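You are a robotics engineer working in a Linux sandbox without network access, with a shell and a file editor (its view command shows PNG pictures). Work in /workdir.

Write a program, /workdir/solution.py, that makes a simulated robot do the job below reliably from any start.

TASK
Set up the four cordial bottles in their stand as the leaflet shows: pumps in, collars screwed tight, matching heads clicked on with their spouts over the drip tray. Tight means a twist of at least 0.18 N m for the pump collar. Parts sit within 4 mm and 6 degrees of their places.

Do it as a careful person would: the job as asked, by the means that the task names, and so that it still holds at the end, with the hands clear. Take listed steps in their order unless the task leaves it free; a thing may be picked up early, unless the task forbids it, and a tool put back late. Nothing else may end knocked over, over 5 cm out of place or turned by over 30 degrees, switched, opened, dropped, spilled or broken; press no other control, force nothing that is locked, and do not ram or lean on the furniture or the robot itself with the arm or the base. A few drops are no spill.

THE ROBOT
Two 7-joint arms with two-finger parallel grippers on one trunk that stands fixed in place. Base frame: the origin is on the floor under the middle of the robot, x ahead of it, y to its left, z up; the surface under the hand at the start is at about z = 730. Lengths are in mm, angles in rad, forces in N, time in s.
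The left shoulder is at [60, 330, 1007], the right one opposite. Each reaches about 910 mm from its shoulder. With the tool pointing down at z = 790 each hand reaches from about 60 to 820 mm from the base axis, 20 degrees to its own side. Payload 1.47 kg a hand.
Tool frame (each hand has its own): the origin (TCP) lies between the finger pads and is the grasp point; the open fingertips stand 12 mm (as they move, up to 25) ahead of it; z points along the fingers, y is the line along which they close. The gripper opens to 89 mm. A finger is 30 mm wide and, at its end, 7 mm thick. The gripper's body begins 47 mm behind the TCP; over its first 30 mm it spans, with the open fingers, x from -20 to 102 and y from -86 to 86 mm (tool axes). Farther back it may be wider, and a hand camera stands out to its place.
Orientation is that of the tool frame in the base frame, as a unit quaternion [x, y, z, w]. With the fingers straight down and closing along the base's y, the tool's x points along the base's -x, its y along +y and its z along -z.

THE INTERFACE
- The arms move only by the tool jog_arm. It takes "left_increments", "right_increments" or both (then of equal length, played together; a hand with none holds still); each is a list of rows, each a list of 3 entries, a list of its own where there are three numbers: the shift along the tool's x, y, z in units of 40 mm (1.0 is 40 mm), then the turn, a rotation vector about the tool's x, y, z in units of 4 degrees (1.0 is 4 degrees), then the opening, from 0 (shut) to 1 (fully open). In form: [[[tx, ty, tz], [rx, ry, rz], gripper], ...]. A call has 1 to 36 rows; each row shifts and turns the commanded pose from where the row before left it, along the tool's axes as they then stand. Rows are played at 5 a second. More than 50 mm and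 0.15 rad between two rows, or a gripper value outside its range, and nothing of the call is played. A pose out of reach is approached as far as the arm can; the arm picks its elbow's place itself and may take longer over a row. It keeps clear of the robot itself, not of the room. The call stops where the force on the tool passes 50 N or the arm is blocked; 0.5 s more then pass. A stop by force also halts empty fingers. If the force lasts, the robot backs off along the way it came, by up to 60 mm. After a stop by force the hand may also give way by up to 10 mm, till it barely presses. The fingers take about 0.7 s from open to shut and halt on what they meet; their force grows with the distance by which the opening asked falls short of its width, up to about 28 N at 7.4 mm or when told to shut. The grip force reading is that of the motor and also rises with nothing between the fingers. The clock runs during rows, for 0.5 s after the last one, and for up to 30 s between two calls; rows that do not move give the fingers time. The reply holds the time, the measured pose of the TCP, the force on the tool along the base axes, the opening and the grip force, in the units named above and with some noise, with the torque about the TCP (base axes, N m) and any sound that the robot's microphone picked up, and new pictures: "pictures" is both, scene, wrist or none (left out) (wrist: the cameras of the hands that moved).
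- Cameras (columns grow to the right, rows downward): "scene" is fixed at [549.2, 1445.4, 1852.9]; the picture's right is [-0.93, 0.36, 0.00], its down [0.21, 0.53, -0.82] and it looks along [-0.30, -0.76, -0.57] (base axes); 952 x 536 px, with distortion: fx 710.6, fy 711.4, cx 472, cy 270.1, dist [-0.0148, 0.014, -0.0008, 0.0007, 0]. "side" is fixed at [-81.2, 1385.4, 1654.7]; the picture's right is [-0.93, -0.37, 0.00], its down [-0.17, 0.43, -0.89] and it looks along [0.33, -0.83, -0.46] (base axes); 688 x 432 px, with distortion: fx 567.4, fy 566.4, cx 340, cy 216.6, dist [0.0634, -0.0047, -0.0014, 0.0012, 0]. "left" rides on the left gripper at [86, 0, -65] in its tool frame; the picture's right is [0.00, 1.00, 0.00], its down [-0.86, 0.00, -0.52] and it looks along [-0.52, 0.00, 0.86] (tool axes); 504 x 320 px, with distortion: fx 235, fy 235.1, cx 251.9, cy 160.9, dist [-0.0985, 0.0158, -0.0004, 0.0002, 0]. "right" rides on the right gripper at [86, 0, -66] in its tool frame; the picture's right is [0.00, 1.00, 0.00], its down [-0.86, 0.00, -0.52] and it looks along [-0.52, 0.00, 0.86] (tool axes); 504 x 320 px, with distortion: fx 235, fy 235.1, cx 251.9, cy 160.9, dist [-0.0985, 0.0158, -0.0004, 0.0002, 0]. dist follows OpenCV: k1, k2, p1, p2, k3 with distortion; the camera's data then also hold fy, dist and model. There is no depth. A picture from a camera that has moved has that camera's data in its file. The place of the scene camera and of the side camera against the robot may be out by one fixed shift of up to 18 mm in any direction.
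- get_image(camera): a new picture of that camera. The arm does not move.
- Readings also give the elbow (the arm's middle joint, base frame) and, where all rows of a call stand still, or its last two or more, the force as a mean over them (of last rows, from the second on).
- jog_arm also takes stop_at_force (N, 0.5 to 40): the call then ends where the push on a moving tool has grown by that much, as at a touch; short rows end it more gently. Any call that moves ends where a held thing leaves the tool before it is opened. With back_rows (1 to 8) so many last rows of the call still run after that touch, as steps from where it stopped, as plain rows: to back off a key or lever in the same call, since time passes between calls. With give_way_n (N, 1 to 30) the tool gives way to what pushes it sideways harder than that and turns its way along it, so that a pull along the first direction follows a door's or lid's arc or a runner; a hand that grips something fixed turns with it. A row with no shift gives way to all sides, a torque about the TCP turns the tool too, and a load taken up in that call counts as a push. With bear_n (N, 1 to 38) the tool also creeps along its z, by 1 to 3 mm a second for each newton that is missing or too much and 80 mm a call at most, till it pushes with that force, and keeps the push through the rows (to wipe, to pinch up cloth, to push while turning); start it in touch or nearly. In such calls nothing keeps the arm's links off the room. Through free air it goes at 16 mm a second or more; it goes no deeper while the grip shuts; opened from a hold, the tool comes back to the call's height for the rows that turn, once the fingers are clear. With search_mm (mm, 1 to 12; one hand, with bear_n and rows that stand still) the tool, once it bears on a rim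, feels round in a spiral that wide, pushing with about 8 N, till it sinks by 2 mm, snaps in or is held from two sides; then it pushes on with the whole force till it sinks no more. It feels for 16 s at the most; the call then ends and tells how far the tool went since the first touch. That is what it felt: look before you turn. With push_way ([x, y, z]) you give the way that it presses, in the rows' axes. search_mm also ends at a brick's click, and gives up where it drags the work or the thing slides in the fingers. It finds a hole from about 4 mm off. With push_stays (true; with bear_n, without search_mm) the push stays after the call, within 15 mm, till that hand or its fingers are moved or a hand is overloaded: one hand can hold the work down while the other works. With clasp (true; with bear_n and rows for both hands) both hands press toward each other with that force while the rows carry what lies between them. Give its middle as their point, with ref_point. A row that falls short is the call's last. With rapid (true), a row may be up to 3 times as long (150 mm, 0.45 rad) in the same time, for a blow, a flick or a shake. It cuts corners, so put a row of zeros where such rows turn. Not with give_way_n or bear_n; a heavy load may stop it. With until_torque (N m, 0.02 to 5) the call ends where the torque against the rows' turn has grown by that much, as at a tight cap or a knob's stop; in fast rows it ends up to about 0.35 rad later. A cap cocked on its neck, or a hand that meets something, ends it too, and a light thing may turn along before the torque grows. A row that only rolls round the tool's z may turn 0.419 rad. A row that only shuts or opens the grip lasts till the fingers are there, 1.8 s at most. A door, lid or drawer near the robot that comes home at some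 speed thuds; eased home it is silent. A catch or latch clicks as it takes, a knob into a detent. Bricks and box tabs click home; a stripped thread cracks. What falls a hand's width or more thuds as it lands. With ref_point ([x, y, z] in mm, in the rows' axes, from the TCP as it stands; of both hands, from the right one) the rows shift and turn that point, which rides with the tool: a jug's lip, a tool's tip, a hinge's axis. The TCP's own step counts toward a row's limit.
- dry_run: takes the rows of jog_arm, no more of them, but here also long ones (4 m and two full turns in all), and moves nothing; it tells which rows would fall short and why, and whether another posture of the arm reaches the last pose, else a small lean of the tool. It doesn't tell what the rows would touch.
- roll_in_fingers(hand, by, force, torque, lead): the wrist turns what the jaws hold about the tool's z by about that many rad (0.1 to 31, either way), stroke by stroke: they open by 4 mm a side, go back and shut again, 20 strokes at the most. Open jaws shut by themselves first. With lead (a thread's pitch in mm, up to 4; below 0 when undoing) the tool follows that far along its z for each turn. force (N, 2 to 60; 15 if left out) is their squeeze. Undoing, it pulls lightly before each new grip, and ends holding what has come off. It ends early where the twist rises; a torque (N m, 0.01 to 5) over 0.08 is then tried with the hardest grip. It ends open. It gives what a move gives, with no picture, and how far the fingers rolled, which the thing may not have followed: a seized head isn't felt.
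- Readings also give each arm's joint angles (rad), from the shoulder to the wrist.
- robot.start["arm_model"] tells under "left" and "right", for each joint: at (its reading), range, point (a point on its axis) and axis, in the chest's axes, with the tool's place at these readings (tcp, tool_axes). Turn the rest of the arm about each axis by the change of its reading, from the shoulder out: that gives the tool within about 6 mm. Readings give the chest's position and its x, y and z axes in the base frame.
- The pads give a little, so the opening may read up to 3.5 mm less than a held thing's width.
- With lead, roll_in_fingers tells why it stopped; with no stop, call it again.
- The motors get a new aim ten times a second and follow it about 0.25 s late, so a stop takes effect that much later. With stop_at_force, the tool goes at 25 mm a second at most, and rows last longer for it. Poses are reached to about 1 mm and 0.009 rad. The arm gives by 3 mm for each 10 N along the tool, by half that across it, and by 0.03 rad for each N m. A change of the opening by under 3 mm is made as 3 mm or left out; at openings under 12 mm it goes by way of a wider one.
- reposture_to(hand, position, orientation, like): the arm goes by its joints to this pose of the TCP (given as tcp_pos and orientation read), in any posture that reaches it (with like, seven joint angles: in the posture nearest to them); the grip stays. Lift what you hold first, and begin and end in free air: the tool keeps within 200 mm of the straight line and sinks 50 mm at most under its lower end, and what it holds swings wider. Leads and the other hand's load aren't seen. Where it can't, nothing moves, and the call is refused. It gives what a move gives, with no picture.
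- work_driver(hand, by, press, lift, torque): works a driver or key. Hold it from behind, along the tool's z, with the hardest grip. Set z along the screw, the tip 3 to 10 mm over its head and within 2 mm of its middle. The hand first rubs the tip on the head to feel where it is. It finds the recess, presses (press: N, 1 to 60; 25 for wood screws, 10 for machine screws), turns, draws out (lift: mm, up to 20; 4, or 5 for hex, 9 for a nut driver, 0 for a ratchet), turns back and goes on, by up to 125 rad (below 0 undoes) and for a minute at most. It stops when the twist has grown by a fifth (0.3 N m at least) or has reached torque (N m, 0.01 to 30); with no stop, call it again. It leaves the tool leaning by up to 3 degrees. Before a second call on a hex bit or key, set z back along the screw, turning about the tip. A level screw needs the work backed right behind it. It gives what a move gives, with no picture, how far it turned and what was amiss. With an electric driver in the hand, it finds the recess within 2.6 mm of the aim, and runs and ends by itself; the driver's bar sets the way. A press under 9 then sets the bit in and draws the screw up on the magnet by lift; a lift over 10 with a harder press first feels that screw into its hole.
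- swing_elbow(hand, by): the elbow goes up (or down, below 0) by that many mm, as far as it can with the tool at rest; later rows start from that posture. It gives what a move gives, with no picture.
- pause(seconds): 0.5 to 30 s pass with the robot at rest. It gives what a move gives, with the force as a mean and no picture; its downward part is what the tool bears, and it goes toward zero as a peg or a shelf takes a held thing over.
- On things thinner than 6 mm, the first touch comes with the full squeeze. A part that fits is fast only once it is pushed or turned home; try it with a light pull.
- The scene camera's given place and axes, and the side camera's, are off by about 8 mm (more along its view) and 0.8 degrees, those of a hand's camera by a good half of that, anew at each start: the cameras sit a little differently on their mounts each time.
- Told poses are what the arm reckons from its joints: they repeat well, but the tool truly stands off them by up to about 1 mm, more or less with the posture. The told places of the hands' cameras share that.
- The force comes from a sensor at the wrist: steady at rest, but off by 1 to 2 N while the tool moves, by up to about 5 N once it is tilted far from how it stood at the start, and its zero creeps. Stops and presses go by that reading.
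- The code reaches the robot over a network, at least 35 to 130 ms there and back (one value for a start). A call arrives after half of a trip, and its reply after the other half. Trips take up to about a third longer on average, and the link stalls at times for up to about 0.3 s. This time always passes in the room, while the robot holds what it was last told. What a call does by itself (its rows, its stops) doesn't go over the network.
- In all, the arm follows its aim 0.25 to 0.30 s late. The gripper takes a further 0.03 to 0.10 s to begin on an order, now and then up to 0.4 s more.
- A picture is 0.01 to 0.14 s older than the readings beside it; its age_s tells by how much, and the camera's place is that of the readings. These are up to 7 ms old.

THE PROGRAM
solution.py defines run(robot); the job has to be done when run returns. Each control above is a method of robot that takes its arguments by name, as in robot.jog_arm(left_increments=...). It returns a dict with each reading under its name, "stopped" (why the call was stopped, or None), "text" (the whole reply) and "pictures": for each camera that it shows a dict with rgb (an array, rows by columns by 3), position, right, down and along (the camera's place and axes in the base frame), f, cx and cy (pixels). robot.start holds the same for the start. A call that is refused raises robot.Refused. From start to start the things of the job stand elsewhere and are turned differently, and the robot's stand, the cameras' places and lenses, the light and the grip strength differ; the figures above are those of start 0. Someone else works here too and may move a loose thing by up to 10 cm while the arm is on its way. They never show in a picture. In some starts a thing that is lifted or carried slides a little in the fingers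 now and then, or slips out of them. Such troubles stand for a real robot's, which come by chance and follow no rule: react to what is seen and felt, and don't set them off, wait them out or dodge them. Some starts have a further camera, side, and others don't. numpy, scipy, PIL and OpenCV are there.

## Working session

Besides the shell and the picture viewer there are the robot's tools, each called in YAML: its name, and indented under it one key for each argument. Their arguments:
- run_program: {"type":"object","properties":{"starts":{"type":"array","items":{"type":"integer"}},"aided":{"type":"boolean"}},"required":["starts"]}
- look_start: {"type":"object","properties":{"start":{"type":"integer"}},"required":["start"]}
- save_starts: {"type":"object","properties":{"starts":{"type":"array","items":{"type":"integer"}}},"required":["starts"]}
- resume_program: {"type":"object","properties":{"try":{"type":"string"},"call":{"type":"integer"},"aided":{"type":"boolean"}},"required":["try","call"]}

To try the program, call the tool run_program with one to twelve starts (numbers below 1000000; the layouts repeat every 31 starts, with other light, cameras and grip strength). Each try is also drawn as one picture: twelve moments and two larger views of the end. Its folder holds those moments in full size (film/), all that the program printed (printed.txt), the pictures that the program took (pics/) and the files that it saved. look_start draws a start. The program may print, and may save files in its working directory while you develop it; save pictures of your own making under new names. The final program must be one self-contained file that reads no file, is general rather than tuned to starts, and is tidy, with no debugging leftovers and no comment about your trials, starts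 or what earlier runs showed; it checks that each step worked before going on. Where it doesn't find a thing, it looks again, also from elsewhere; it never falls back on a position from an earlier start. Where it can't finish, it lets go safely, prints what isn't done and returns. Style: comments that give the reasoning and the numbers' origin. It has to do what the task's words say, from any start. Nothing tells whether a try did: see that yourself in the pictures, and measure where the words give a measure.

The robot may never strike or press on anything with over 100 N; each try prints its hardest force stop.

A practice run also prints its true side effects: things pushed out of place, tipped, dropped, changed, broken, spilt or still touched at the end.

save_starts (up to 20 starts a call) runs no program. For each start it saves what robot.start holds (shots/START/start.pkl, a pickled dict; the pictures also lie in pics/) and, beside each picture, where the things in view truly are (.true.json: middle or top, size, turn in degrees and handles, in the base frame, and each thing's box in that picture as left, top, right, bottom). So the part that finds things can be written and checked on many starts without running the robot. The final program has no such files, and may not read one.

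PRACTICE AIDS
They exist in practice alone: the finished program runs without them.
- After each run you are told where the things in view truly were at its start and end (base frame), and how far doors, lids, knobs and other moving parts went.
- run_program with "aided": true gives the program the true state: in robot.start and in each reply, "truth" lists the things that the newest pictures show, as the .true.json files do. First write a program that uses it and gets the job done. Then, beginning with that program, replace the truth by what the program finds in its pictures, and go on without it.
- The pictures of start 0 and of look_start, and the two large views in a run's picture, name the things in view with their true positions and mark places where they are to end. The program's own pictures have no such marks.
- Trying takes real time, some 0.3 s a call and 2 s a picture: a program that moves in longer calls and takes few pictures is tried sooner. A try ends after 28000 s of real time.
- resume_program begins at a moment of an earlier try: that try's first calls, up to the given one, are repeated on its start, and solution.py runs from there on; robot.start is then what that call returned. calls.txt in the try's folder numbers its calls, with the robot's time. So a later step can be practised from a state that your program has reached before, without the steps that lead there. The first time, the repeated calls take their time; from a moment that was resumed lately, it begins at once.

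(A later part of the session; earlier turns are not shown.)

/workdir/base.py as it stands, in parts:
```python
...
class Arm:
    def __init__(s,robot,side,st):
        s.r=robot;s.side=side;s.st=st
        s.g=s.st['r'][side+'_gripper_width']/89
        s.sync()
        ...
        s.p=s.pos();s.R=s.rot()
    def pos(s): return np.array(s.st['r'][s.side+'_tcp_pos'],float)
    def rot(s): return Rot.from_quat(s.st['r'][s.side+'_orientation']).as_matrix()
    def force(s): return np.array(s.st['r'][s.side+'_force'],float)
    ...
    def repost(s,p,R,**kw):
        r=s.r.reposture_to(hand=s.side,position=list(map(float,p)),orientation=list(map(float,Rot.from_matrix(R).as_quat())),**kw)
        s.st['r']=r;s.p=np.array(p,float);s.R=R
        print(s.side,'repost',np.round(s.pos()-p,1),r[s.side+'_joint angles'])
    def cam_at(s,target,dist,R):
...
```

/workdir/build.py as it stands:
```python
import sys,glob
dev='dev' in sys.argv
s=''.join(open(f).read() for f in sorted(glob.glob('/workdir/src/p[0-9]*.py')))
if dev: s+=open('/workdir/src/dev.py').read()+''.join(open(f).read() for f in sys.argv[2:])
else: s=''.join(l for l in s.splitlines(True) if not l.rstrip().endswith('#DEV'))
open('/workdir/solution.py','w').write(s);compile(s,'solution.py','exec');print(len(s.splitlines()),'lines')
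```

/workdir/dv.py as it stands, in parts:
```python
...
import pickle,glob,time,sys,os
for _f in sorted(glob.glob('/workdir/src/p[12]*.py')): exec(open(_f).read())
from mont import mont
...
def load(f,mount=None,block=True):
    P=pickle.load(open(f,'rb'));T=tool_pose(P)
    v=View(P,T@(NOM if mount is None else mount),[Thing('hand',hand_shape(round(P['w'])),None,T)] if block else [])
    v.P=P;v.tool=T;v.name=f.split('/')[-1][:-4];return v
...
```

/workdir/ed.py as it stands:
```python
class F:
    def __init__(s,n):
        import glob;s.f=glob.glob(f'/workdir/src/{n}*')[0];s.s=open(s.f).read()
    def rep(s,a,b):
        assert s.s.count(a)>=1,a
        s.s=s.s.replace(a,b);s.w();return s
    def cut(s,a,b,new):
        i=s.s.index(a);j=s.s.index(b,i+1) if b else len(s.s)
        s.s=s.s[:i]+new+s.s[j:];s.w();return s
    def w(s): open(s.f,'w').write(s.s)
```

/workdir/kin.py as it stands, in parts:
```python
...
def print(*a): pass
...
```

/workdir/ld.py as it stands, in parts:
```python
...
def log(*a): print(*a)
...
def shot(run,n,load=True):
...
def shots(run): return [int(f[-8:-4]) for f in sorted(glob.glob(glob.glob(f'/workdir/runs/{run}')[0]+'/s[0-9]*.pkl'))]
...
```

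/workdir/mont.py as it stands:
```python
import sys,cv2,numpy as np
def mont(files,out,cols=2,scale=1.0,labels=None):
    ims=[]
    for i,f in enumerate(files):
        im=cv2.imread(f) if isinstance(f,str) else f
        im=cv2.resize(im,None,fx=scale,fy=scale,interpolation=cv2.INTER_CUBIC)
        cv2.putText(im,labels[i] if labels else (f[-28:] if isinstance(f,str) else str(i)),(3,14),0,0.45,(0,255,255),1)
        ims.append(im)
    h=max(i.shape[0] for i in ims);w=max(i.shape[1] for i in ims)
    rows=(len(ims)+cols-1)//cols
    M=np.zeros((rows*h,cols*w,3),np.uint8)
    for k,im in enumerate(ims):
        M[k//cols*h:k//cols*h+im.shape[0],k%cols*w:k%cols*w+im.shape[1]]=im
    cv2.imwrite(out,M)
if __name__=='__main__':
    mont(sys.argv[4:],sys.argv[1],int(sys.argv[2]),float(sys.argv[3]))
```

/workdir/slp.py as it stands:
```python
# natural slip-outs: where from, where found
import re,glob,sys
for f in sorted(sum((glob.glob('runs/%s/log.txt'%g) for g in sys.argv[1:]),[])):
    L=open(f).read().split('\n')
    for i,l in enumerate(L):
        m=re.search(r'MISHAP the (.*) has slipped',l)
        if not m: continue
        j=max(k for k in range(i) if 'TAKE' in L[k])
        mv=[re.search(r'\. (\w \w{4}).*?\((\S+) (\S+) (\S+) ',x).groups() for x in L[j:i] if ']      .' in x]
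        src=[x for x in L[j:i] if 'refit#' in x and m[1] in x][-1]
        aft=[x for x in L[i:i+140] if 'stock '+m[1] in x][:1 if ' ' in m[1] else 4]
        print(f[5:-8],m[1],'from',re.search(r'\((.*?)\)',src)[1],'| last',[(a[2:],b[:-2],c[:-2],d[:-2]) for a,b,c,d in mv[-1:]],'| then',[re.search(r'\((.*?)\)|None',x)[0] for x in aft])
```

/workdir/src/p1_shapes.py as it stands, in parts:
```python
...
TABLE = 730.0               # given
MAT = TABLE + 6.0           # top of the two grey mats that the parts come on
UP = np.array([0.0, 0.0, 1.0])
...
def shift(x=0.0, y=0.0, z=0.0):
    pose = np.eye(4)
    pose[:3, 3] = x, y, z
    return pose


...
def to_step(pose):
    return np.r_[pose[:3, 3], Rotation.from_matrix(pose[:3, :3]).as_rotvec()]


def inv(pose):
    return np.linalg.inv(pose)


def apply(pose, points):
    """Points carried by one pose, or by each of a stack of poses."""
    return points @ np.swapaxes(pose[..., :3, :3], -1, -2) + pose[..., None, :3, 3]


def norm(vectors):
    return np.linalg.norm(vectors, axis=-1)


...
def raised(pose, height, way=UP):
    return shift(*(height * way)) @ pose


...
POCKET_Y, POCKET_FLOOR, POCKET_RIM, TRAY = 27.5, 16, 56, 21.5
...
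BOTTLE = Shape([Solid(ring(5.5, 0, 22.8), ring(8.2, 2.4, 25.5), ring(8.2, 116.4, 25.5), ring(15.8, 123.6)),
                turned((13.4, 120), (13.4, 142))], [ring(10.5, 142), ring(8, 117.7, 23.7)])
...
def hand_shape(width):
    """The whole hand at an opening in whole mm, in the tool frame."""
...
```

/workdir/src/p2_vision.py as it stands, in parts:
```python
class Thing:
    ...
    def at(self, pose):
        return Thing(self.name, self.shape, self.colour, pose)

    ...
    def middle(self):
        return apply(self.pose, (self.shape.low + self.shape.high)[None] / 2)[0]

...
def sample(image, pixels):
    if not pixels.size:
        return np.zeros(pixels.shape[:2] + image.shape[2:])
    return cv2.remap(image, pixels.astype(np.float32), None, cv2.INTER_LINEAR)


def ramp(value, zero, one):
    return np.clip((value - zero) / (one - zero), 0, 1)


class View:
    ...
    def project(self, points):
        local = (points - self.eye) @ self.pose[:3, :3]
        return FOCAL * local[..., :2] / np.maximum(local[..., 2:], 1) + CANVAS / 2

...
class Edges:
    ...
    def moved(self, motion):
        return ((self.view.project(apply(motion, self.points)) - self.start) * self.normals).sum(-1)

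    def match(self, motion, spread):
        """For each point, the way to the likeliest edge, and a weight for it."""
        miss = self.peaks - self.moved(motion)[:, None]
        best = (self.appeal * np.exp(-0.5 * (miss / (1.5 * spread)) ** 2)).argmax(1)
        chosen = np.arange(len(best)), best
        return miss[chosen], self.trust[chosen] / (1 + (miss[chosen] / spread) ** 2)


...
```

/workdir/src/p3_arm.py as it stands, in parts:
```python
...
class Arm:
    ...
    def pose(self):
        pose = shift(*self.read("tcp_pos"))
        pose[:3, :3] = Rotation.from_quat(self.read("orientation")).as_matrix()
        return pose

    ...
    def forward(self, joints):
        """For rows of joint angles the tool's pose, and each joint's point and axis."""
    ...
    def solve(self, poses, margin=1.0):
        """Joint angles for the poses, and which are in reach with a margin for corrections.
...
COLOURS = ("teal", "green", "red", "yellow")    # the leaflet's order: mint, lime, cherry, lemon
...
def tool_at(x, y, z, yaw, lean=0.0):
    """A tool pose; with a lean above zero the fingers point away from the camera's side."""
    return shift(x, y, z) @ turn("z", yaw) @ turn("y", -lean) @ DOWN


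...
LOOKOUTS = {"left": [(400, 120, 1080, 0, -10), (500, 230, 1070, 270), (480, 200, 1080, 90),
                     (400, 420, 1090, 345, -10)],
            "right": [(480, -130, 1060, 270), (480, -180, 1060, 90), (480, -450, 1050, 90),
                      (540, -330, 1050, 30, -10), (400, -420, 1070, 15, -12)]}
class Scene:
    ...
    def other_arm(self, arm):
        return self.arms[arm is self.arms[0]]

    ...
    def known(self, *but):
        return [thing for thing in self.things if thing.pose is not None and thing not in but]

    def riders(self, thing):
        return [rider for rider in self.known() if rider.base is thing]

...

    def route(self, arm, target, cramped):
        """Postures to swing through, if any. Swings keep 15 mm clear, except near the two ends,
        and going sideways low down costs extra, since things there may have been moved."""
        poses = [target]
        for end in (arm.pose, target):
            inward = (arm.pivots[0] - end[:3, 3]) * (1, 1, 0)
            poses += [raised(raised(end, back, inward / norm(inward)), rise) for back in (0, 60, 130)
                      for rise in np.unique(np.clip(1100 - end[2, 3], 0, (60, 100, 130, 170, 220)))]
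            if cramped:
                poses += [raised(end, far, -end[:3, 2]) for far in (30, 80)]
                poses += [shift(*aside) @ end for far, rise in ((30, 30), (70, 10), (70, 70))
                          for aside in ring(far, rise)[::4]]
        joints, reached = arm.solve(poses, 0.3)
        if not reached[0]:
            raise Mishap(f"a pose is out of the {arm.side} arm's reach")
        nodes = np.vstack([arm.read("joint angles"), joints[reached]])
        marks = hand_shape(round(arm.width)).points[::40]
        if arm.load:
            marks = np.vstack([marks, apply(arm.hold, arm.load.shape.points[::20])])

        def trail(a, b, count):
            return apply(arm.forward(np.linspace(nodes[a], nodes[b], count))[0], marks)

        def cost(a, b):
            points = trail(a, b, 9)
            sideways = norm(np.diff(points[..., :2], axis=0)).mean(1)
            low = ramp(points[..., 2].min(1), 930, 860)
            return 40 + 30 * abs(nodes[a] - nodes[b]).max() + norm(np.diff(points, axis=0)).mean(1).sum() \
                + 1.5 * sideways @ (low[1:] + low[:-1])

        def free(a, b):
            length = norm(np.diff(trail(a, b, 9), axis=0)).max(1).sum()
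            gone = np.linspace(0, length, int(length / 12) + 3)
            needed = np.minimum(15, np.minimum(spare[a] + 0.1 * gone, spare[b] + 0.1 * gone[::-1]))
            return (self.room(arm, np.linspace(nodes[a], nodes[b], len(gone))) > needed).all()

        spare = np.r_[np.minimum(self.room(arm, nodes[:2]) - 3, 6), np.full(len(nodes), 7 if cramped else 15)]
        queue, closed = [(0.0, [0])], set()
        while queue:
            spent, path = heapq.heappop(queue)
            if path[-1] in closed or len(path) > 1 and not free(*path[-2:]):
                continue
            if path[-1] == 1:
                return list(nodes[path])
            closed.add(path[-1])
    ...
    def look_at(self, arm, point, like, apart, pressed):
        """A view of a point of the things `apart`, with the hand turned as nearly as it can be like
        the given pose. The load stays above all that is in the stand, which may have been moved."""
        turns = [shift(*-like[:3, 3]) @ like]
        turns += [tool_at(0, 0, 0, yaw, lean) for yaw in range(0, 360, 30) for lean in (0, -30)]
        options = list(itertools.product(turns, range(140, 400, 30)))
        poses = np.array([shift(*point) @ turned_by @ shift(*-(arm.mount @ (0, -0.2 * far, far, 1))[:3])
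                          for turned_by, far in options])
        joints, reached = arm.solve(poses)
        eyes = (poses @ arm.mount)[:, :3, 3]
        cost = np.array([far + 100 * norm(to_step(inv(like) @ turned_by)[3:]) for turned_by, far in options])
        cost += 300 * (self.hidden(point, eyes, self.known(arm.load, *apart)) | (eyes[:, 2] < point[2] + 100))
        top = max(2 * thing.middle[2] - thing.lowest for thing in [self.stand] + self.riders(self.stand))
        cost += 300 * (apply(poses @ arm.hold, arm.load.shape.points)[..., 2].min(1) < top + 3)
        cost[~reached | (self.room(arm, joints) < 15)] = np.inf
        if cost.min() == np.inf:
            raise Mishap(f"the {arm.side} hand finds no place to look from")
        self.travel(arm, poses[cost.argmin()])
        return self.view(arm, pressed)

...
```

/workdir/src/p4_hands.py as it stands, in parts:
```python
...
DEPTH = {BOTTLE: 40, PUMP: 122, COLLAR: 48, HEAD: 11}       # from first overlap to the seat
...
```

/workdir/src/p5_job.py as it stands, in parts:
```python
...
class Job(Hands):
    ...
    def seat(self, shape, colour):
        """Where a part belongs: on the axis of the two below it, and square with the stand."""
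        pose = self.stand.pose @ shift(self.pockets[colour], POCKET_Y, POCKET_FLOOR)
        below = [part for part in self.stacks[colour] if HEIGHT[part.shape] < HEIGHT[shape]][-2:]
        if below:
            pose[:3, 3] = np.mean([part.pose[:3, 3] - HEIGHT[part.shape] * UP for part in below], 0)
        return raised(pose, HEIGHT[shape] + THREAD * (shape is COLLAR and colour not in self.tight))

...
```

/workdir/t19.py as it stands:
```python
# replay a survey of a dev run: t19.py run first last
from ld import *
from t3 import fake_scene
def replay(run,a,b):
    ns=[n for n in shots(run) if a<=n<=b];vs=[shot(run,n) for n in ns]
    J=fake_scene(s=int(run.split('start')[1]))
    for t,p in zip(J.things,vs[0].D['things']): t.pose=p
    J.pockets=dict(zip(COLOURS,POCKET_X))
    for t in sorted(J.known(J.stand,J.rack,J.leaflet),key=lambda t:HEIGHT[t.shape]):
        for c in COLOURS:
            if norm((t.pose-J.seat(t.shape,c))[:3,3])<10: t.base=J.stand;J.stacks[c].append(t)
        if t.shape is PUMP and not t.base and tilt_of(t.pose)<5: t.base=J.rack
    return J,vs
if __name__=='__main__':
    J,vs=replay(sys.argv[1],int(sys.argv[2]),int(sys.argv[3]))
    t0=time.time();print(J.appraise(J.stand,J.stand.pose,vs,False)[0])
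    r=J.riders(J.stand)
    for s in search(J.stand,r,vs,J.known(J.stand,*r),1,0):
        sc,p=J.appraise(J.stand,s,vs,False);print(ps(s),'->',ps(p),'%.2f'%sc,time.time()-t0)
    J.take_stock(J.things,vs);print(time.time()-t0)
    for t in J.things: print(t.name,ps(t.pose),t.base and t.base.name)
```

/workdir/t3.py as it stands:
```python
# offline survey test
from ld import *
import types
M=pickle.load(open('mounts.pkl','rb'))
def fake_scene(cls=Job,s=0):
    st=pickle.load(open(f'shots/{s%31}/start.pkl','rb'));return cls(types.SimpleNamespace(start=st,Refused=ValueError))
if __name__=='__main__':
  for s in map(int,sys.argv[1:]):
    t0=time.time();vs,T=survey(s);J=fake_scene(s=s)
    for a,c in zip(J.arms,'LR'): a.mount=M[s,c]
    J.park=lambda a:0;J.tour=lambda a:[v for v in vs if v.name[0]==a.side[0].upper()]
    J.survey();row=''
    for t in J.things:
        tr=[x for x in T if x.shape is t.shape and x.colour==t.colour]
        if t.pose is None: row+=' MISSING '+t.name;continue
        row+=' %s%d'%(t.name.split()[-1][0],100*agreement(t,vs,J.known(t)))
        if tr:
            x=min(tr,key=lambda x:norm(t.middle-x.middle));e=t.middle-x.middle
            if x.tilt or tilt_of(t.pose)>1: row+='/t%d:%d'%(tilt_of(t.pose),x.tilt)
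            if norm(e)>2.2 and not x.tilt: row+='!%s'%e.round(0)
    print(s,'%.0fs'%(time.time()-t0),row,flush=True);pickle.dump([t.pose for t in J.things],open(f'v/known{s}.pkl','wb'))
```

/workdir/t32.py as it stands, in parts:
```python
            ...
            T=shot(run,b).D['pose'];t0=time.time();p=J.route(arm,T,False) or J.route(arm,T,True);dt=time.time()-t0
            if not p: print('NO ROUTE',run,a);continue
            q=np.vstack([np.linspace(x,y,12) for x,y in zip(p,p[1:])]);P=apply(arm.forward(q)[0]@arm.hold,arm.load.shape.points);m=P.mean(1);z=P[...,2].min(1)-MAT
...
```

```bash
cd /workdir && cat > mvd.py <<'E'
# things whose true place jumped between two pictures while no hand held them
import re,glob,sys,pickle,numpy as np
for d in sorted(sum((glob.glob('runs/%s'%g) for g in sys.argv[1:]),[])):
    last=None
    for f in sorted(glob.glob(d+'/s0*.pkl')):
        D=pickle.load(open(f,'rb'));T=D['truth'] or []
        if last is None: seen={};last=1
        for t in T:
            if t['name']!='bottle stand': continue
            c=np.array(t['centre'])
            if 's' in seen and np.linalg.norm(c-seen['s'])>8: print(d[5:],f[-8:-4],'stand',seen['s'],c,'load',D['load'],'hand',D['pose'][:3,3].round())
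            seen['s']=c
E
python3 mvd.py '01[4-9]_*' '02*'; grep -h "MISHAP.*not where" runs/01[4-9]_*/log.txt runs/02[034]_*/log.txt | sed 's/.*MISHAP//' | sed 's/teal\|green\|red\|yellow//' | sort | uniq -c; ls -d runs/01[4-9]_* runs/02[034]_* | wc -l
```

```text
016_start69 0070 stand [578. 214. 758.] [581. 222. 758.] load 3 hand [ 400.  120. 1080.]
016_start69 0394 stand [581. 222. 758.] [581. 213. 758.] load None hand [472. 209. 937.]
016_start72 0043 stand [642.  35. 758.] [631.  49. 758.] load None hand [ 400.  120. 1080.]
016_start79 0043 stand [640.  75. 758.] [600.  91. 758.] load None hand [ 400.  120. 1080.]
016_start79 0280 stand [600.  91. 758.] [598. 100. 758.] load None hand [707. 112. 938.]
016_start79 0385 stand [599. 103. 758.] [604.  96. 758.] load None hand [510.  43. 936.]
018_start72 0043 stand [642.  35. 758.] [627.  47. 758.] load None hand [ 400.  120. 1080.]
018_start75 0276 stand [481. 126. 758.] [383. 106. 758.] load None hand [ 401.  120. 1080.]
018_start79 0043 stand [640.  75. 758.] [602.  90. 758.] load None hand [ 400.  120. 1080.]
019_start114 0043 stand [641.  38. 758.] [635.  54. 758.] load None hand [ 400.  120. 1080.]
019_start122 0043 stand [645.  91. 758.] [627. 100. 758.] load None hand [ 400.  120. 1080.]
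023_start196 0045 stand [642.  35. 758.] [631.  51. 758.] load None hand [ 400.  120. 1080.]
023_start203 0044 stand [640.  75. 758.] [600.  90. 758.] load None hand [ 400.  120. 1080.]
023_start215 0044 stand [645.  91. 758.] [629. 100. 758.] load None hand [ 400.  120. 1080.]
024_start227 0045 stand [642.  35. 758.] [630.  50. 758.] load None hand [ 400.  120. 1080.]
024_start234 0045 stand [640.  75. 758.] [602.  90. 758.] load None hand [ 400.  120. 1080.]
024_start238 0046 stand [641.  38. 758.] [635.  55. 758.] load None hand [ 400.  120. 1080.]
024_start246 0044 stand [645.  91. 758.] [628. 101. 758.] load None hand [ 400.  121. 1080.]
      1  the  bottle is not where it was
      4  the  head is not where it was
     20  the collar is not where it was
      1  the pump rack is not where it was
      7  the stand is not where it was
67
```

```bash
cd /workdir && cp -r src src_bak_024 && python3 - <<'E'
from ed import F
F('p3').rep('''    def route(self, arm, target, cramped):
        """Postures to swing through, if any. Swings keep 15 mm clear, except near the two ends,
        and going sideways low down costs extra, since things there may have been moved."""
        poses = [target]
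''','''    def peril(self, points):
        """How bad it would be to lose a load with these points: from high up it bounces far,
        and the table ends 280 before the rack."""
        return (0.3 + ramp(points[..., 2].min(-1), 800, 930)) \\
            * (1 + 2 * ramp(self.rack.pose[0, 3] - points[..., 0].mean(-1), 150, 280))

    def route(self, arm, target, cramped):
        """Postures to swing through, if any. Swings keep 15 mm clear, except near the two ends. An empty
        hand keeps high, above things that may have been moved; a load is kept low and over the table."""
        poses = [target]
        if arm.load:
            climb = arm.load.at(target @ arm.hold).lowest - arm.load.lowest
            poses += [shift(*share * (arm.pose - target)[:2, 3]) @ shift(x, 0, z) @ target
                      for share in (0.1, 0.4, 0.7) for x in (-110, 0, 110) for z in (0, 3 - climb)]
''').rep('''        marks = hand_shape(round(arm.width)).points[::40]
        if arm.load:
            marks = np.vstack([marks, apply(arm.hold, arm.load.shape.points[::20])])
''','''        load = apply(arm.hold, arm.load.shape.points[::20]) if arm.load else np.zeros((0, 3))
        marks = np.vstack([load, hand_shape(round(arm.width)).points[::40]])
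''').rep('''            sideways = norm(np.diff(points[..., :2], axis=0)).mean(1)
            low = ramp(points[..., 2].min(1), 930, 860)
            return 40 + 30 * abs(nodes[a] - nodes[b]).max() + norm(np.diff(points, axis=0)).mean(1).sum() \\
                + 1.5 * sideways @ (low[1:] + low[:-1])
''','''            steps = np.diff(points, axis=0)
            if arm.load:
                risk, run = self.peril(points[:, :len(load)]), steps[:, :len(load)]
            else:
                risk, run = ramp(points[..., 2].min(1), 930, 860), steps[..., :2]
            return 40 + 30 * abs(nodes[a] - nodes[b]).max() + norm(steps).mean(1).sum() \\
                + 1.5 * norm(run).mean(1) @ (risk[1:] + risk[:-1])
''').rep('''the given pose. The load stays above all that is in the stand, which may have been moved."""''',
'''the given pose. The stand may have been moved, so a small part stays above all that is in it."""''').rep(
'''        cost += 300 * (apply(poses @ arm.hold, arm.load.shape.points)[..., 2].min(1) < top + 3)
''','''        load = apply(poses @ arm.hold, arm.load.shape.points)
        cost += 100 * self.peril(load) + 300 * (arm.load.shape is not BOTTLE) * (load[..., 2].min(1) < top + 3)
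''')
E
cat > t34.py <<'E'
# replay carries from the lift to the hover over the seat
from t19 import *
import re,collections
def put_(a,pose,w):
    a.readings[a.side+'_tcp_pos']=pose[:3,3];a.readings[a.side+'_orientation']=Rotation.from_matrix(pose[:3,:3]).as_quat();a.readings[a.side+'_gripper_width']=w
    a.readings[a.side+'_joint angles']=a.solve([pose])[0][0]
    if a.load: a.load.pose=pose@a.hold
SS=collections.defaultdict(list)
for run_ in sum([sorted(glob.glob('runs/'+a)) for a in sys.argv[2:]],[]):
    run_=run_[5:];L=[l for l in open('runs/%s/log.txt'%run_) if ']      .' not in l]
    for i,l in enumerate(L):
        if 'PLACE' in l and 'hold#' in L[i-1] and 'hold#' in L[i+1]:
            a,b,c=[int(re.match(r'\[(\d+)',x)[1]) for x in L[i-1:] if 'hold#' in x][:3]
            J,vs=replay(run_,a,a);v=vs[0];arm=J.arms[v.D['side']=='right'];o=J.other_arm(arm);arm.mount=v.D['mount']
            put_(arm,v.D['pose'],v.D['w']);put_(o,tool_at(*LOOKOUTS[o.side][-1]),89);part=arm.load=J.things[v.D['load']];part.base=None;arm.hold=inv(arm.pose)@part.pose
            T=shot(run_,c).D['pose'];col=min(COLOURS,key=lambda k:norm((J.seat(part.shape,k)-T@arm.hold)[:2,3]));paths=[]
            def travel(arm,t):
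                p=J.route(arm,t,False) or J.route(arm,t,True);paths.append(p);put_(arm,t,arm.width)
            J.travel=travel;J.view=lambda *a:None;t0=time.time();st_=J.stacks[col]
            J.look_at(arm,J.seat(part.shape,col)[:3,3]+(DEPTH[part.shape]-20*(len(st_)>1))*UP,T,[J.stand]+st_,False);lk=arm.pose;travel(arm,raised(T,11));dt=time.time()-t0
            if not all(paths): print('NO ROUTE',run_,a);continue
            p=paths[0]+paths[1][1:]
            q=np.vstack([np.linspace(x,y,12) for x,y in zip(p,p[1:])]);P=apply(arm.forward(q)[0]@arm.hold,part.shape.points);m=P.mean(1);z=P[...,2].min(1)-MAT
            pr=(0.3+ramp(z+MAT,800,930))*(1+2*ramp(J.rack.pose[0,3]-m[:,0],150,280))
            d=norm(np.diff(m,axis=0));k=part.name.split()[-1];SS[k].append((len(p)-1,d.sum(),d@z[1:]/d.sum(),d@(z[1:]>110),d@pr[1:],(J.rack.pose[0,3]-m[:,0]).max(),np.degrees(norm(to_step(inv(lk)@T)[3:])),dt))
            if sys.argv[1]=='v': print(run_,a,k,[(*np.int32(m[j,:2]).tolist(),int(z[j])) for j in [0]+list(range(11,len(q),12))],len(paths[0])-1)
for k in SS: print(k,len(SS[k]),'swings,len,meanh,len>110,peril,brink,turn,cpu',np.mean(SS[k],0).round(1),np.max(SS[k],0).round(1))
E
head -20 ld.py base.py | cut -c1-200
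```

```text
==> ld.py <==
# offline access to dev-run shots
import os;os.environ["OMP_NUM_THREADS"]=os.environ["OPENBLAS_NUM_THREADS"]="1"
import pickle,glob,time,sys
exec(open('/workdir/dv.py').read().replace('p[12]*','p[1-9]*'))
np.set_printoptions(suppress=True, linewidth=200, legacy="1.25")
def log(*a): print(*a)
def dev_fit(*a): pass
def dev_hold(*a): pass
def blank():
    return [Thing("stand", STAND, "brown"), Thing("pump rack", RACK, "edge"),Thing("leaflet", LEAFLET, "white")]+[Thing(c+" bottle",BOTTLE,c) for c in COLS]+[Thing("pump",PUMP,"white") for c in COLS]+
def shot(run,n,load=True):
    d=glob.glob(f'/workdir/runs/{run}')[0];D=pickle.load(open(f'{d}/s{n:04d}.pkl','rb'))
    if D['mount'] is None:
        for f in sorted(glob.glob(d+'/s0*.pkl')):
            E=pickle.load(open(f,'rb'))
            if E['side']==D['side'] and E['mount'] is not None: D['mount'],D['gain']=E['mount'],E['gain'];break
    P=D['P'];P['rgb']=cv2.imdecode(P['rgb'],1);T=blank()
    for t,p in zip(T,D['things']): t.pose=p
    hand=Thing('hand',hand_shape(round(D['w'])),None,D['pose'])
    v=View(P,D['pose']@D['mount'],[hand]+([T[D['load']]] if load and D['load'] is not None else []),D['gain'])

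==> base.py <==
import numpy as np, cv2, pickle, time
from scipy.spatial.transform import Rotation as Rot

DOWN = np.array([[-1.,0,0],[0,1,0],[0,0,-1]])
CAM_T = np.array([86.,0,-65.5])
def rz(a): return Rot.from_euler('z',a,degrees=True).as_matrix()
def ry(a): return Rot.from_euler('y',a,degrees=True).as_matrix()
def rx(a): return Rot.from_euler('x',a,degrees=True).as_matrix()
def tool(yaw=0,pitch=0):
    "pitch>0: fingers lean forward (away from the camera side)"
    return rz(yaw)@ry(-pitch)@DOWN

class Arm:
    def __init__(s,robot,side,st):
        s.r=robot;s.side=side;s.st=st
        s.g=s.st['r'][side+'_gripper_width']/89
        s.sync()
    def sync(s):
        s.p=s.pos();s.R=s.rot()
    def pos(s): return np.array(s.st['r'][s.side+'_tcp_pos'],float)
```

```bash
cd /workdir && cat dv.py | head -5 | cut -c1-250; sed -i "s#'/workdir/src/p\[12\]\*#'/workdir/'+os.environ.get('SRC','src')+'/p[12]*#" dv.py; sed -i '1s/^/import os\n/' dv.py; head -4 dv.py | cut -c1-250; (SRC=src_bak_024 timeout 550 python3 t34.py n '024_*' > o1.txt 2>&1 & timeout 550 python3 t34.py v '024_*' > o2.txt 2>&1; wait); tail -6 o1.txt; grep -A16 -m1 start234 o2.txt; grep NO o2.txt; tail -4 o2.txt
```

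```text
# offline helpers
import os;os.environ["OMP_NUM_THREADS"]=os.environ["OPENBLAS_NUM_THREADS"]="1"
import pickle,glob,time,sys,os
for _f in sorted(glob.glob('/workdir/src/p[12]*.py')): exec(open(_f).read())
from mont import mont
import os
# offline helpers
import os;os.environ["OMP_NUM_THREADS"]=os.environ["OPENBLAS_NUM_THREADS"]="1"
import pickle,glob,time,sys,os
bottle 45 swings,len,meanh,len>110,peril,brink,turn,cpu [  4.2 605.7 173.4 524.3 782.1 174.7   7.    0.8] [   5.   732.6  186.5  648.7 1190.9  265.6   76.3    1.3]
pump 44 swings,len,meanh,len>110,peril,brink,turn,cpu [  3.1 460.1 199.6 460.1 605.7 124.9   3.    0.4] [  4.  682.6 209.4 682.6 861.9 254.7  31.2   0.7]
collar 44 swings,len,meanh,len>110,peril,brink,turn,cpu [  3.1 520.1 191.1 477.8 750.8 166.3   1.1   0.6] [   4.   733.7  242.1  688.3 1586.8  314.    17.2    1. ]
head 43 swings,len,meanh,len>110,peril,brink,turn,cpu [  3.  504.3 196.5 468.2 755.1 200.    0.4   0.7] [   4.   761.1  254.6  715.1 1175.5  286.8   16.1    1. ]
024_start234 79 bottle [(665, 420, 64), (665, 420, 164), (636, 126, 166), (692, 106, 66), (708, 111, 74)] 3
024_start234 139 bottle [(653, 314, 65), (576, 63, 66), (581, 50, 78)] 1
024_start234 208 bottle [(658, 379, 64), (536, 208, 66), (638, 94, 66), (638, 94, 166), (646, 80, 140), (646, 80, 80)] 2
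024_start238 112 bottle [(538, 397, 64), (459, 304, 66), (491, 212, 66), (643, 88, 66), (665, 89, 77)] 3
024_start238 135 bottle [(583, 270, 64), (540, 45, 67), (658, 20, 123), (660, 19, 74)] 2
024_start238 196 bottle [(511, 20, 58), (511, 20, 118), (545, 196, 70), (671, 219, 70), (668, 158, 74)] 3
024_start238 258 bottle [(520, 229, 64), (520, 229, 124), (541, 115, 67), (526, -120, 37), (652, -160, 37), (653, -126, 74), (657, -48, 74)] 4
024_start238 284 pump [(750, -187, 144), (649, -44, 179), (583, 49, 179), (663, 89, 174)] 2
024_start238 304 pump [(749, -248, 145), (623, 1, 199), (661, 20, 176)] 1
024_start238 324 pump [(749, -372, 144), (593, -229, 147), (615, 46, 147), (600, 92, 209), (666, 159, 177)] 3
024_start238 344 pump [(748, -309, 144), (671, -164, 147), (620, -67, 199), (657, -49, 176)] 2
024_start238 367 collar [(652, -157, 64), (606, -119, 164), (628, 0, 222), (612, 104, 222), (664, 89, 216)] 3
024_start238 407 collar [(628, -401, 64), (623, -283, 67), (623, -163, 201), (622, -3, 201), (661, 20, 215)] 3
024_start238 449 collar [(477, -163, 59), (560, 38, 62), (616, 173, 223), (667, 159, 216)] 2
024_start238 488 collar [(674, -298, 64), (656, -134, 214), (646, -27, 214), (660, -49, 216)] 2
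024_start238 527 head [(527, -386, 65), (538, -241, 68), (592, 29, 216), (601, 74, 216), (652, 90, 217)] 3
024_start238 572 head [(657, -225, 64), (616, -64, 216), (600, 41, 216), (649, 19, 215)] 2
bottle 45 swings,len,meanh,len>110,peril,brink,turn,cpu [  3.6 437.   83.1  77.9 254.2 193.3   6.2   1.9] [  6.  737.6 172.5 494.9 792.8 301.9  86.5   5.9]
pump 44 swings,len,meanh,len>110,peril,brink,turn,cpu [  3.  422.3 166.8 410.2 470.6 127.8   5.    0.8] [  5.  671.7 203.1 671.7 688.4 270.6  54.6   1.4]
collar 44 swings,len,meanh,len>110,peril,brink,turn,cpu [  3.1 471.5 139.  261.7 429.7 181.4   4.4   2.1] [  5.  704.1 252.8 452.2 756.9 274.4 110.2   4.9]
head 43 swings,len,meanh,len>110,peril,brink,turn,cpu [  3.1 449.7 144.6 260.1 425.8 199.3   0.4   2.1] [  4.  779.3 235.1 514.3 718.8 270.3  16.1   4.5]
```

```bash
cd /workdir && cat > t35.py <<'E'
# where the table's front edge is, against the rack
from t19 import *
for r in sorted(glob.glob('runs/024_*')+glob.glob('runs/023_*')+glob.glob('runs/020_*')):
    r=r[5:];ns=shots(r);J,_=replay(r,ns[9],ns[9]);vs=[shot(r,n) for n in ns[:9]]
    xs=np.arange(200,600,2.);ys=np.arange(-450,550,10.);P=np.stack(np.meshgrid(xs,ys,TABLE),-1)[:,:,0];tot=cnt=0
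    for v in vs:
        px=v.project(P);c=sample(v.clear,px);rgb=sample(np.float32(v.rgb*v.gain),px);tot=tot+(c*(rgb[...,0]>1.45*rgb[...,2])).sum(0);cnt=cnt+c.sum(0)
    e=xs[np.argmax(tot/(cnt+1)>0.5)]
    print(int(r.split('start')[1])%31,'edge',e,'rack-edge %.0f'%(J.rack.pose[0,3]-e),'nearest-edge %.0f'%(min(t.middle[0] for t in J.known())-e),end=' | ')
E
python3 t35.py
```

```text
1 edge 400.0 rack-edge 300 nearest-edge 25 | 2 edge 352.0 rack-edge 298 nearest-edge 26 | 5 edge 402.0 rack-edge 300 nearest-edge 43 | 8 edge 302.0 rack-edge 298 nearest-edge 30 | 11 edge 302.0 rack-edge 298 nearest-edge 58 | 12 edge 252.0 rack-edge 298 nearest-edge 25 | 15 edge 352.0 rack-edge 302 nearest-edge 48 | 19 edge 302.0 rack-edge 298 nearest-edge 26 | 20 edge 304.0 rack-edge 294 nearest-edge 44 | 23 edge 352.0 rack-edge 301 nearest-edge 56 | 24 edge 254.0 rack-edge 296 nearest-edge 32 | 25 edge 352.0 rack-edge 298 nearest-edge 28 | 3 edge 402.0 rack-edge 299 nearest-edge 21 | 4 edge 402.0 rack-edge 283 nearest-edge 26 | 7 edge 402.0 rack-edge 287 nearest-edge 23 | 9 edge 304.0 rack-edge 296 nearest-edge 32 | 10 edge 402.0 rack-edge 299 nearest-edge 22 | 14 edge 302.0 rack-edge 298 nearest-edge 30 | 17 edge 452.0 rack-edge 292 nearest-edge 53 | 18 edge 304.0 rack-edge 277 nearest-edge 16 | 21 edge 450.0 rack-edge 300 nearest-edge 27 | 22 edge 402.0 rack-edge 297 nearest-edge 30 | 26 edge 254.0 rack-edge 296 nearest-edge 22 | 29 edge 402.0 rack-edge 298 nearest-edge 33 | 1 edge 402.0 rack-edge 298 nearest-edge 24 | 2 edge 352.0 rack-edge 298 nearest-edge 26 | 3 edge 402.0 rack-edge 298 nearest-edge 20 | 4 edge 402.0 rack-edge 283 nearest-edge 26 | 7 edge 402.0 rack-edge 286 nearest-edge 24 | 9 edge 304.0 rack-edge 296 nearest-edge 32 | 10 edge 402.0 rack-edge 298 nearest-edge 22 |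 14 edge 302.0 rack-edge 299 nearest-edge 30 | 17 edge 452.0 rack-edge 291 nearest-edge 52 | 21 edge 450.0 rack-edge 301 nearest-edge 27 | 22 edge 402.0 rack-edge 296 nearest-edge 31 | 29 edge 402.0 rack-edge 298 nearest-edge 33 | 
```

```bash
cd /workdir && python3 - <<'E'
from ed import F
F('p3').cut('    def peril(self, points):','    def route(self','''    def peril(self, points):
        """How bad it would be to lose a load with these points. It bounces about as far as it
        falls, and the table's edge is some 290 before the rack."""
        height, inside = points[..., 2].min(-1) - TABLE, points[..., 0].mean(-1) - self.rack.pose[0, 3] + 290
        return ramp(height, 70, 200) + 6 * ramp(inside / np.maximum(height, 80), 1, -0.3)

''').rep('''Swings keep 15 mm clear, except near the two ends. An empty
        hand keeps high, above things that may have been moved; a load is kept low and over the table."""
        poses = [target]
''','''Swings keep a berth, except near the two ends. An empty
        hand keeps high, above things that may have been moved; a load is kept low and over the table."""
        poses, berth = [target], 22 if arm.load and not cramped else 15
''').rep('(0, 3 - climb)','(0, 12 - climb)').rep('np.minimum(15, np.minimum(spare[a]','np.minimum(berth, np.minimum(spare[a]').rep('7 if cramped else 15)]','7 if cramped else berth)]').rep(
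'''        cost += 100 * self.peril(load) + 300 * (arm.load.shape is not BOTTLE) * (load[..., 2].min(1) < top + 3)
''','''        cost += 100 * self.peril(load) + 300 * (load[..., 2].min(1) < (TABLE + 80 if arm.load.shape is BOTTLE else top + 3))
''')
E
(timeout 570 python3 t34.py v '020_*' > o1.txt 2>&1 & timeout 570 python3 t34.py v '024_*' > o2.txt 2>&1; wait); tail -4 o1.txt; grep -A19 -m1 start234 o2.txt; grep NO o[12].txt; tail -4 o2.txt
```

```text
bottle 48 swings,len,meanh,len>110,peril,brink,turn,cpu [  3.5 454.1  90.4  75.3 282.6 187.5   0.    1.3] [  6.  663.8 174.4 539.2 699.  301.4   0.    2.4]
pump 48 swings,len,meanh,len>110,peril,brink,turn,cpu [  3.  401.5 169.8 385.3 448.6 117.4   8.3   0.7] [  6.  609.6 203.4 542.2 699.7 237.6  77.1   1.6]
collar 48 swings,len,meanh,len>110,peril,brink,turn,cpu [  3.5 484.  131.9 246.3 434.8 192.8   7.5   2. ] [  5.  693.7 195.8 477.3 780.8 275.6  85.5   4.7]
head 48 swings,len,meanh,len>110,peril,brink,turn,cpu [  3.2 456.7 148.7 291.  458.6 203.9   9.1   1.9] [  5.  916.9 192.2 716.9 926.1 270.9  80.1   4.2]
024_start234 79 bottle [(665, 420, 64), (665, 420, 194), (645, 130, 154), (702, 110, 94), (708, 111, 74)] 3
024_start234 139 bottle [(653, 314, 65), (581, 53, 95), (581, 50, 78)] 1
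024_start234 208 bottle [(658, 379, 64), (632, 232, 75), (612, 140, 75), (612, 140, 175), (646, 80, 180), (646, 80, 80)] 2
024_start238 112 bottle [(538, 397, 64), (538, 397, 164), (654, 87, 154), (654, 87, 94), (665, 89, 77)] 3
024_start238 135 bottle [(583, 270, 64), (540, 45, 76), (658, 20, 123), (660, 19, 74)] 2
024_start238 196 bottle [(511, 20, 58), (511, 20, 118), (613, 251, 149), (672, 243, 89), (668, 158, 74)] 3
024_start238 258 bottle [(520, 229, 64), (483, 182, 124), (481, 32, 74), (657, -87, 74), (657, -87, 134), (657, -48, 74)] 3
024_start238 284 pump [(750, -187, 144), (595, -111, 156), (603, 58, 58), (621, 67, 174), (663, 89, 174)] 2
024_start238 304 pump [(749, -248, 145), (565, -35, 124), (617, -4, 64), (565, -35, 124), (661, 20, 176)] 2
024_start238 324 pump [(749, -372, 144), (690, -369, 204), (596, -219, 59), (554, -71, 59), (607, 126, 59), (624, 137, 177), (666, 159, 177)] 4
024_start238 344 pump [(748, -309, 144), (701, -242, 156), (664, -170, 64), (614, -74, 64), (614, -74, 124), (657, -49, 176)] 3
024_start238 367 collar [(652, -157, 64), (606, -119, 164), (531, -74, 76), (623, 111, 201), (664, 89, 216)] 3
024_start238 407 collar [(628, -401, 64), (637, -291, 76), (647, -177, 201), (661, -26, 201), (661, 20, 215)] 3
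024_start238 449 collar [(477, -163, 59), (611, 146, 201), (627, 180, 201), (667, 159, 216)] 2
024_start238 488 collar [(674, -298, 64), (554, -214, 76), (656, -134, 214), (646, -27, 214), (660, -49, 216)] 3
024_start238 527 head [(527, -386, 65), (648, -241, 77), (675, -105, 216), (601, 74, 216), (652, 90, 217)] 3
024_start238 572 head [(657, -225, 64), (616, -64, 216), (600, 41, 216), (649, 19, 215)] 2
024_start238 614 head [(499, -227, 65), (640, -111, 216), (602, 160, 216), (655, 159, 217)] 2
024_start238 659 head [(563, -312, 64), (578, -232, 76), (613, -47, 231), (643, -49, 216)] 2
024_start239 38 bottle [(639, 404, 64), (666, 141, 76), (669, 112, 101), (675, 111, 74)] 2
bottle 45 swings,len,meanh,len>110,peril,brink,turn,cpu [  3.6 452.9  98.1 126.3 324.7 190.8   6.4   1.5] [  5.  691.9 172.2 536.5 875.1 301.9  90.6   3.4]
pump 44 swings,len,meanh,len>110,peril,brink,turn,cpu [  3.5 453.  156.4 383.  455.  130.4  10.6   0.8] [  6.  848.1 200.7 624.5 706.7 230.1  75.2   2.3]
collar 44 swings,len,meanh,len>110,peril,brink,turn,cpu [  3.4 496.8 134.  262.6 450.8 191.1  11.5   1.7] [  5.  735.1 258.1 547.3 825.7 274.4 139.9   4.9]
head 43 swings,len,meanh,len>110,peril,brink,turn,cpu [  3.1 455.9 145.  258.1 441.7 202.6   2.9   1.7] [  5.  785.1 238.6 514.3 814.7 270.3  53.8   3.9]
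```

```bash
cd /workdir && python3 - <<'E'
from ed import F
F('p3').rep(
'''        top = max(2 * thing.middle[2] - thing.lowest for thing in [self.stand] + self.riders(self.stand))
        load = apply(poses @ arm.hold, arm.load.shape.points)
        cost += 100 * self.peril(load) + 300 * (load[..., 2].min(1) < (TABLE + 80 if arm.load.shape is BOTTLE else top + 3))
''','''        load, below = apply(poses @ arm.hold, arm.load.shape.points), self.riders(self.stand) * (arm.load.shape is not BOTTLE)
        floor = max([TABLE + POCKET_RIM + 24] + [2 * thing.middle[2] - thing.lowest + 3 for thing in below])
        cost += np.where(load[..., 2].min(1) < floor, 350, 50 * self.peril(load))
''')
E
(timeout 570 python3 t34.py v '023_*' > o1.txt 2>&1 & timeout 570 python3 t34.py v '024_*' > o2.txt 2>&1; wait); tail -4 o1.txt; grep -A15 -m1 start234 o2.txt; grep NO o[12].txt; tail -4 o2.txt
```

```text
  File "/workdir/t34.py", line 13, in <module>
    a,b,c=[int(re.match(r'\[(\d+)',x)[1]) for x in L[i-1:] if 'hold#' in x][:3]
    ^^^^^
ValueError: not enough values to unpack (expected 3, got 2)
024_start234 79 bottle [(665, 420, 64), (665, 420, 194), (645, 130, 154), (702, 110, 94), (708, 111, 74)] 3
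024_start234 139 bottle [(653, 314, 65), (581, 53, 95), (581, 50, 78)] 1
024_start234 208 bottle [(658, 379, 64), (551, 293, 76), (669, 94, 181), (646, 80, 140), (646, 80, 80)] 2
024_start238 112 bottle [(538, 397, 64), (538, 397, 164), (654, 87, 154), (654, 87, 94), (665, 89, 77)] 3
024_start238 135 bottle [(583, 270, 64), (540, 45, 76), (658, 20, 123), (660, 19, 74)] 2
024_start238 196 bottle [(511, 20, 58), (511, 20, 118), (613, 251, 149), (672, 243, 89), (668, 158, 74)] 3
024_start238 258 bottle [(520, 229, 64), (483, 182, 124), (481, 32, 74), (657, -87, 74), (657, -87, 134), (657, -48, 74)] 3
024_start238 284 pump [(750, -187, 144), (699, -114, 179), (583, 49, 179), (663, 89, 174)] 2
024_start238 304 pump [(749, -248, 145), (623, 1, 199), (661, 20, 176)] 1
024_start238 324 pump [(749, -372, 144), (703, -229, 209), (600, 92, 209), (666, 159, 177)] 2
024_start238 344 pump [(748, -309, 144), (633, -91, 156), (620, -67, 199), (657, -49, 176)] 2
024_start238 367 collar [(652, -157, 64), (606, -119, 164), (531, -74, 76), (623, 111, 201), (664, 89, 216)] 3
024_start238 407 collar [(628, -401, 64), (513, -163, 76), (622, -3, 201), (661, 20, 215)] 2
024_start238 449 collar [(477, -163, 59), (611, 146, 201), (627, 180, 201), (667, 159, 216)] 2
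024_start238 488 collar [(674, -298, 64), (554, -214, 76), (656, -134, 214), (646, -27, 214), (660, -49, 216)] 3
024_start238 527 head [(527, -386, 65), (648, -241, 77), (675, -105, 216), (601, 74, 216), (652, 90, 217)] 3
bottle 45 swings,len,meanh,len>110,peril,brink,turn,cpu [  3.6 452.8  98.3 127.9 325.9 192.1   4.4   1.5] [  5.  691.9 172.2 536.5 875.1 301.9  47.2   3.6]
pump 44 swings,len,meanh,len>110,peril,brink,turn,cpu [  3.  415.9 171.7 415.9 480.1 127.    5.3   0.7] [  4.  624.5 200.7 624.5 763.1 254.7  54.6   1. ]
collar 44 swings,len,meanh,len>110,peril,brink,turn,cpu [  3.2 488.1 134.3 258.5 450.4 194.5   3.5   1.7] [  5.  697.2 258.1 547.3 948.1 294.   45.5   4.6]
head 43 swings,len,meanh,len>110,peril,brink,turn,cpu [  3.1 453.5 145.2 257.6 444.4 202.6   0.4   1.7] [  5.  785.1 238.6 514.3 814.7 270.3  16.1   3.8]
```

```bash
cd /workdir && python3 build.py dev
```

```text
1894 lines
```

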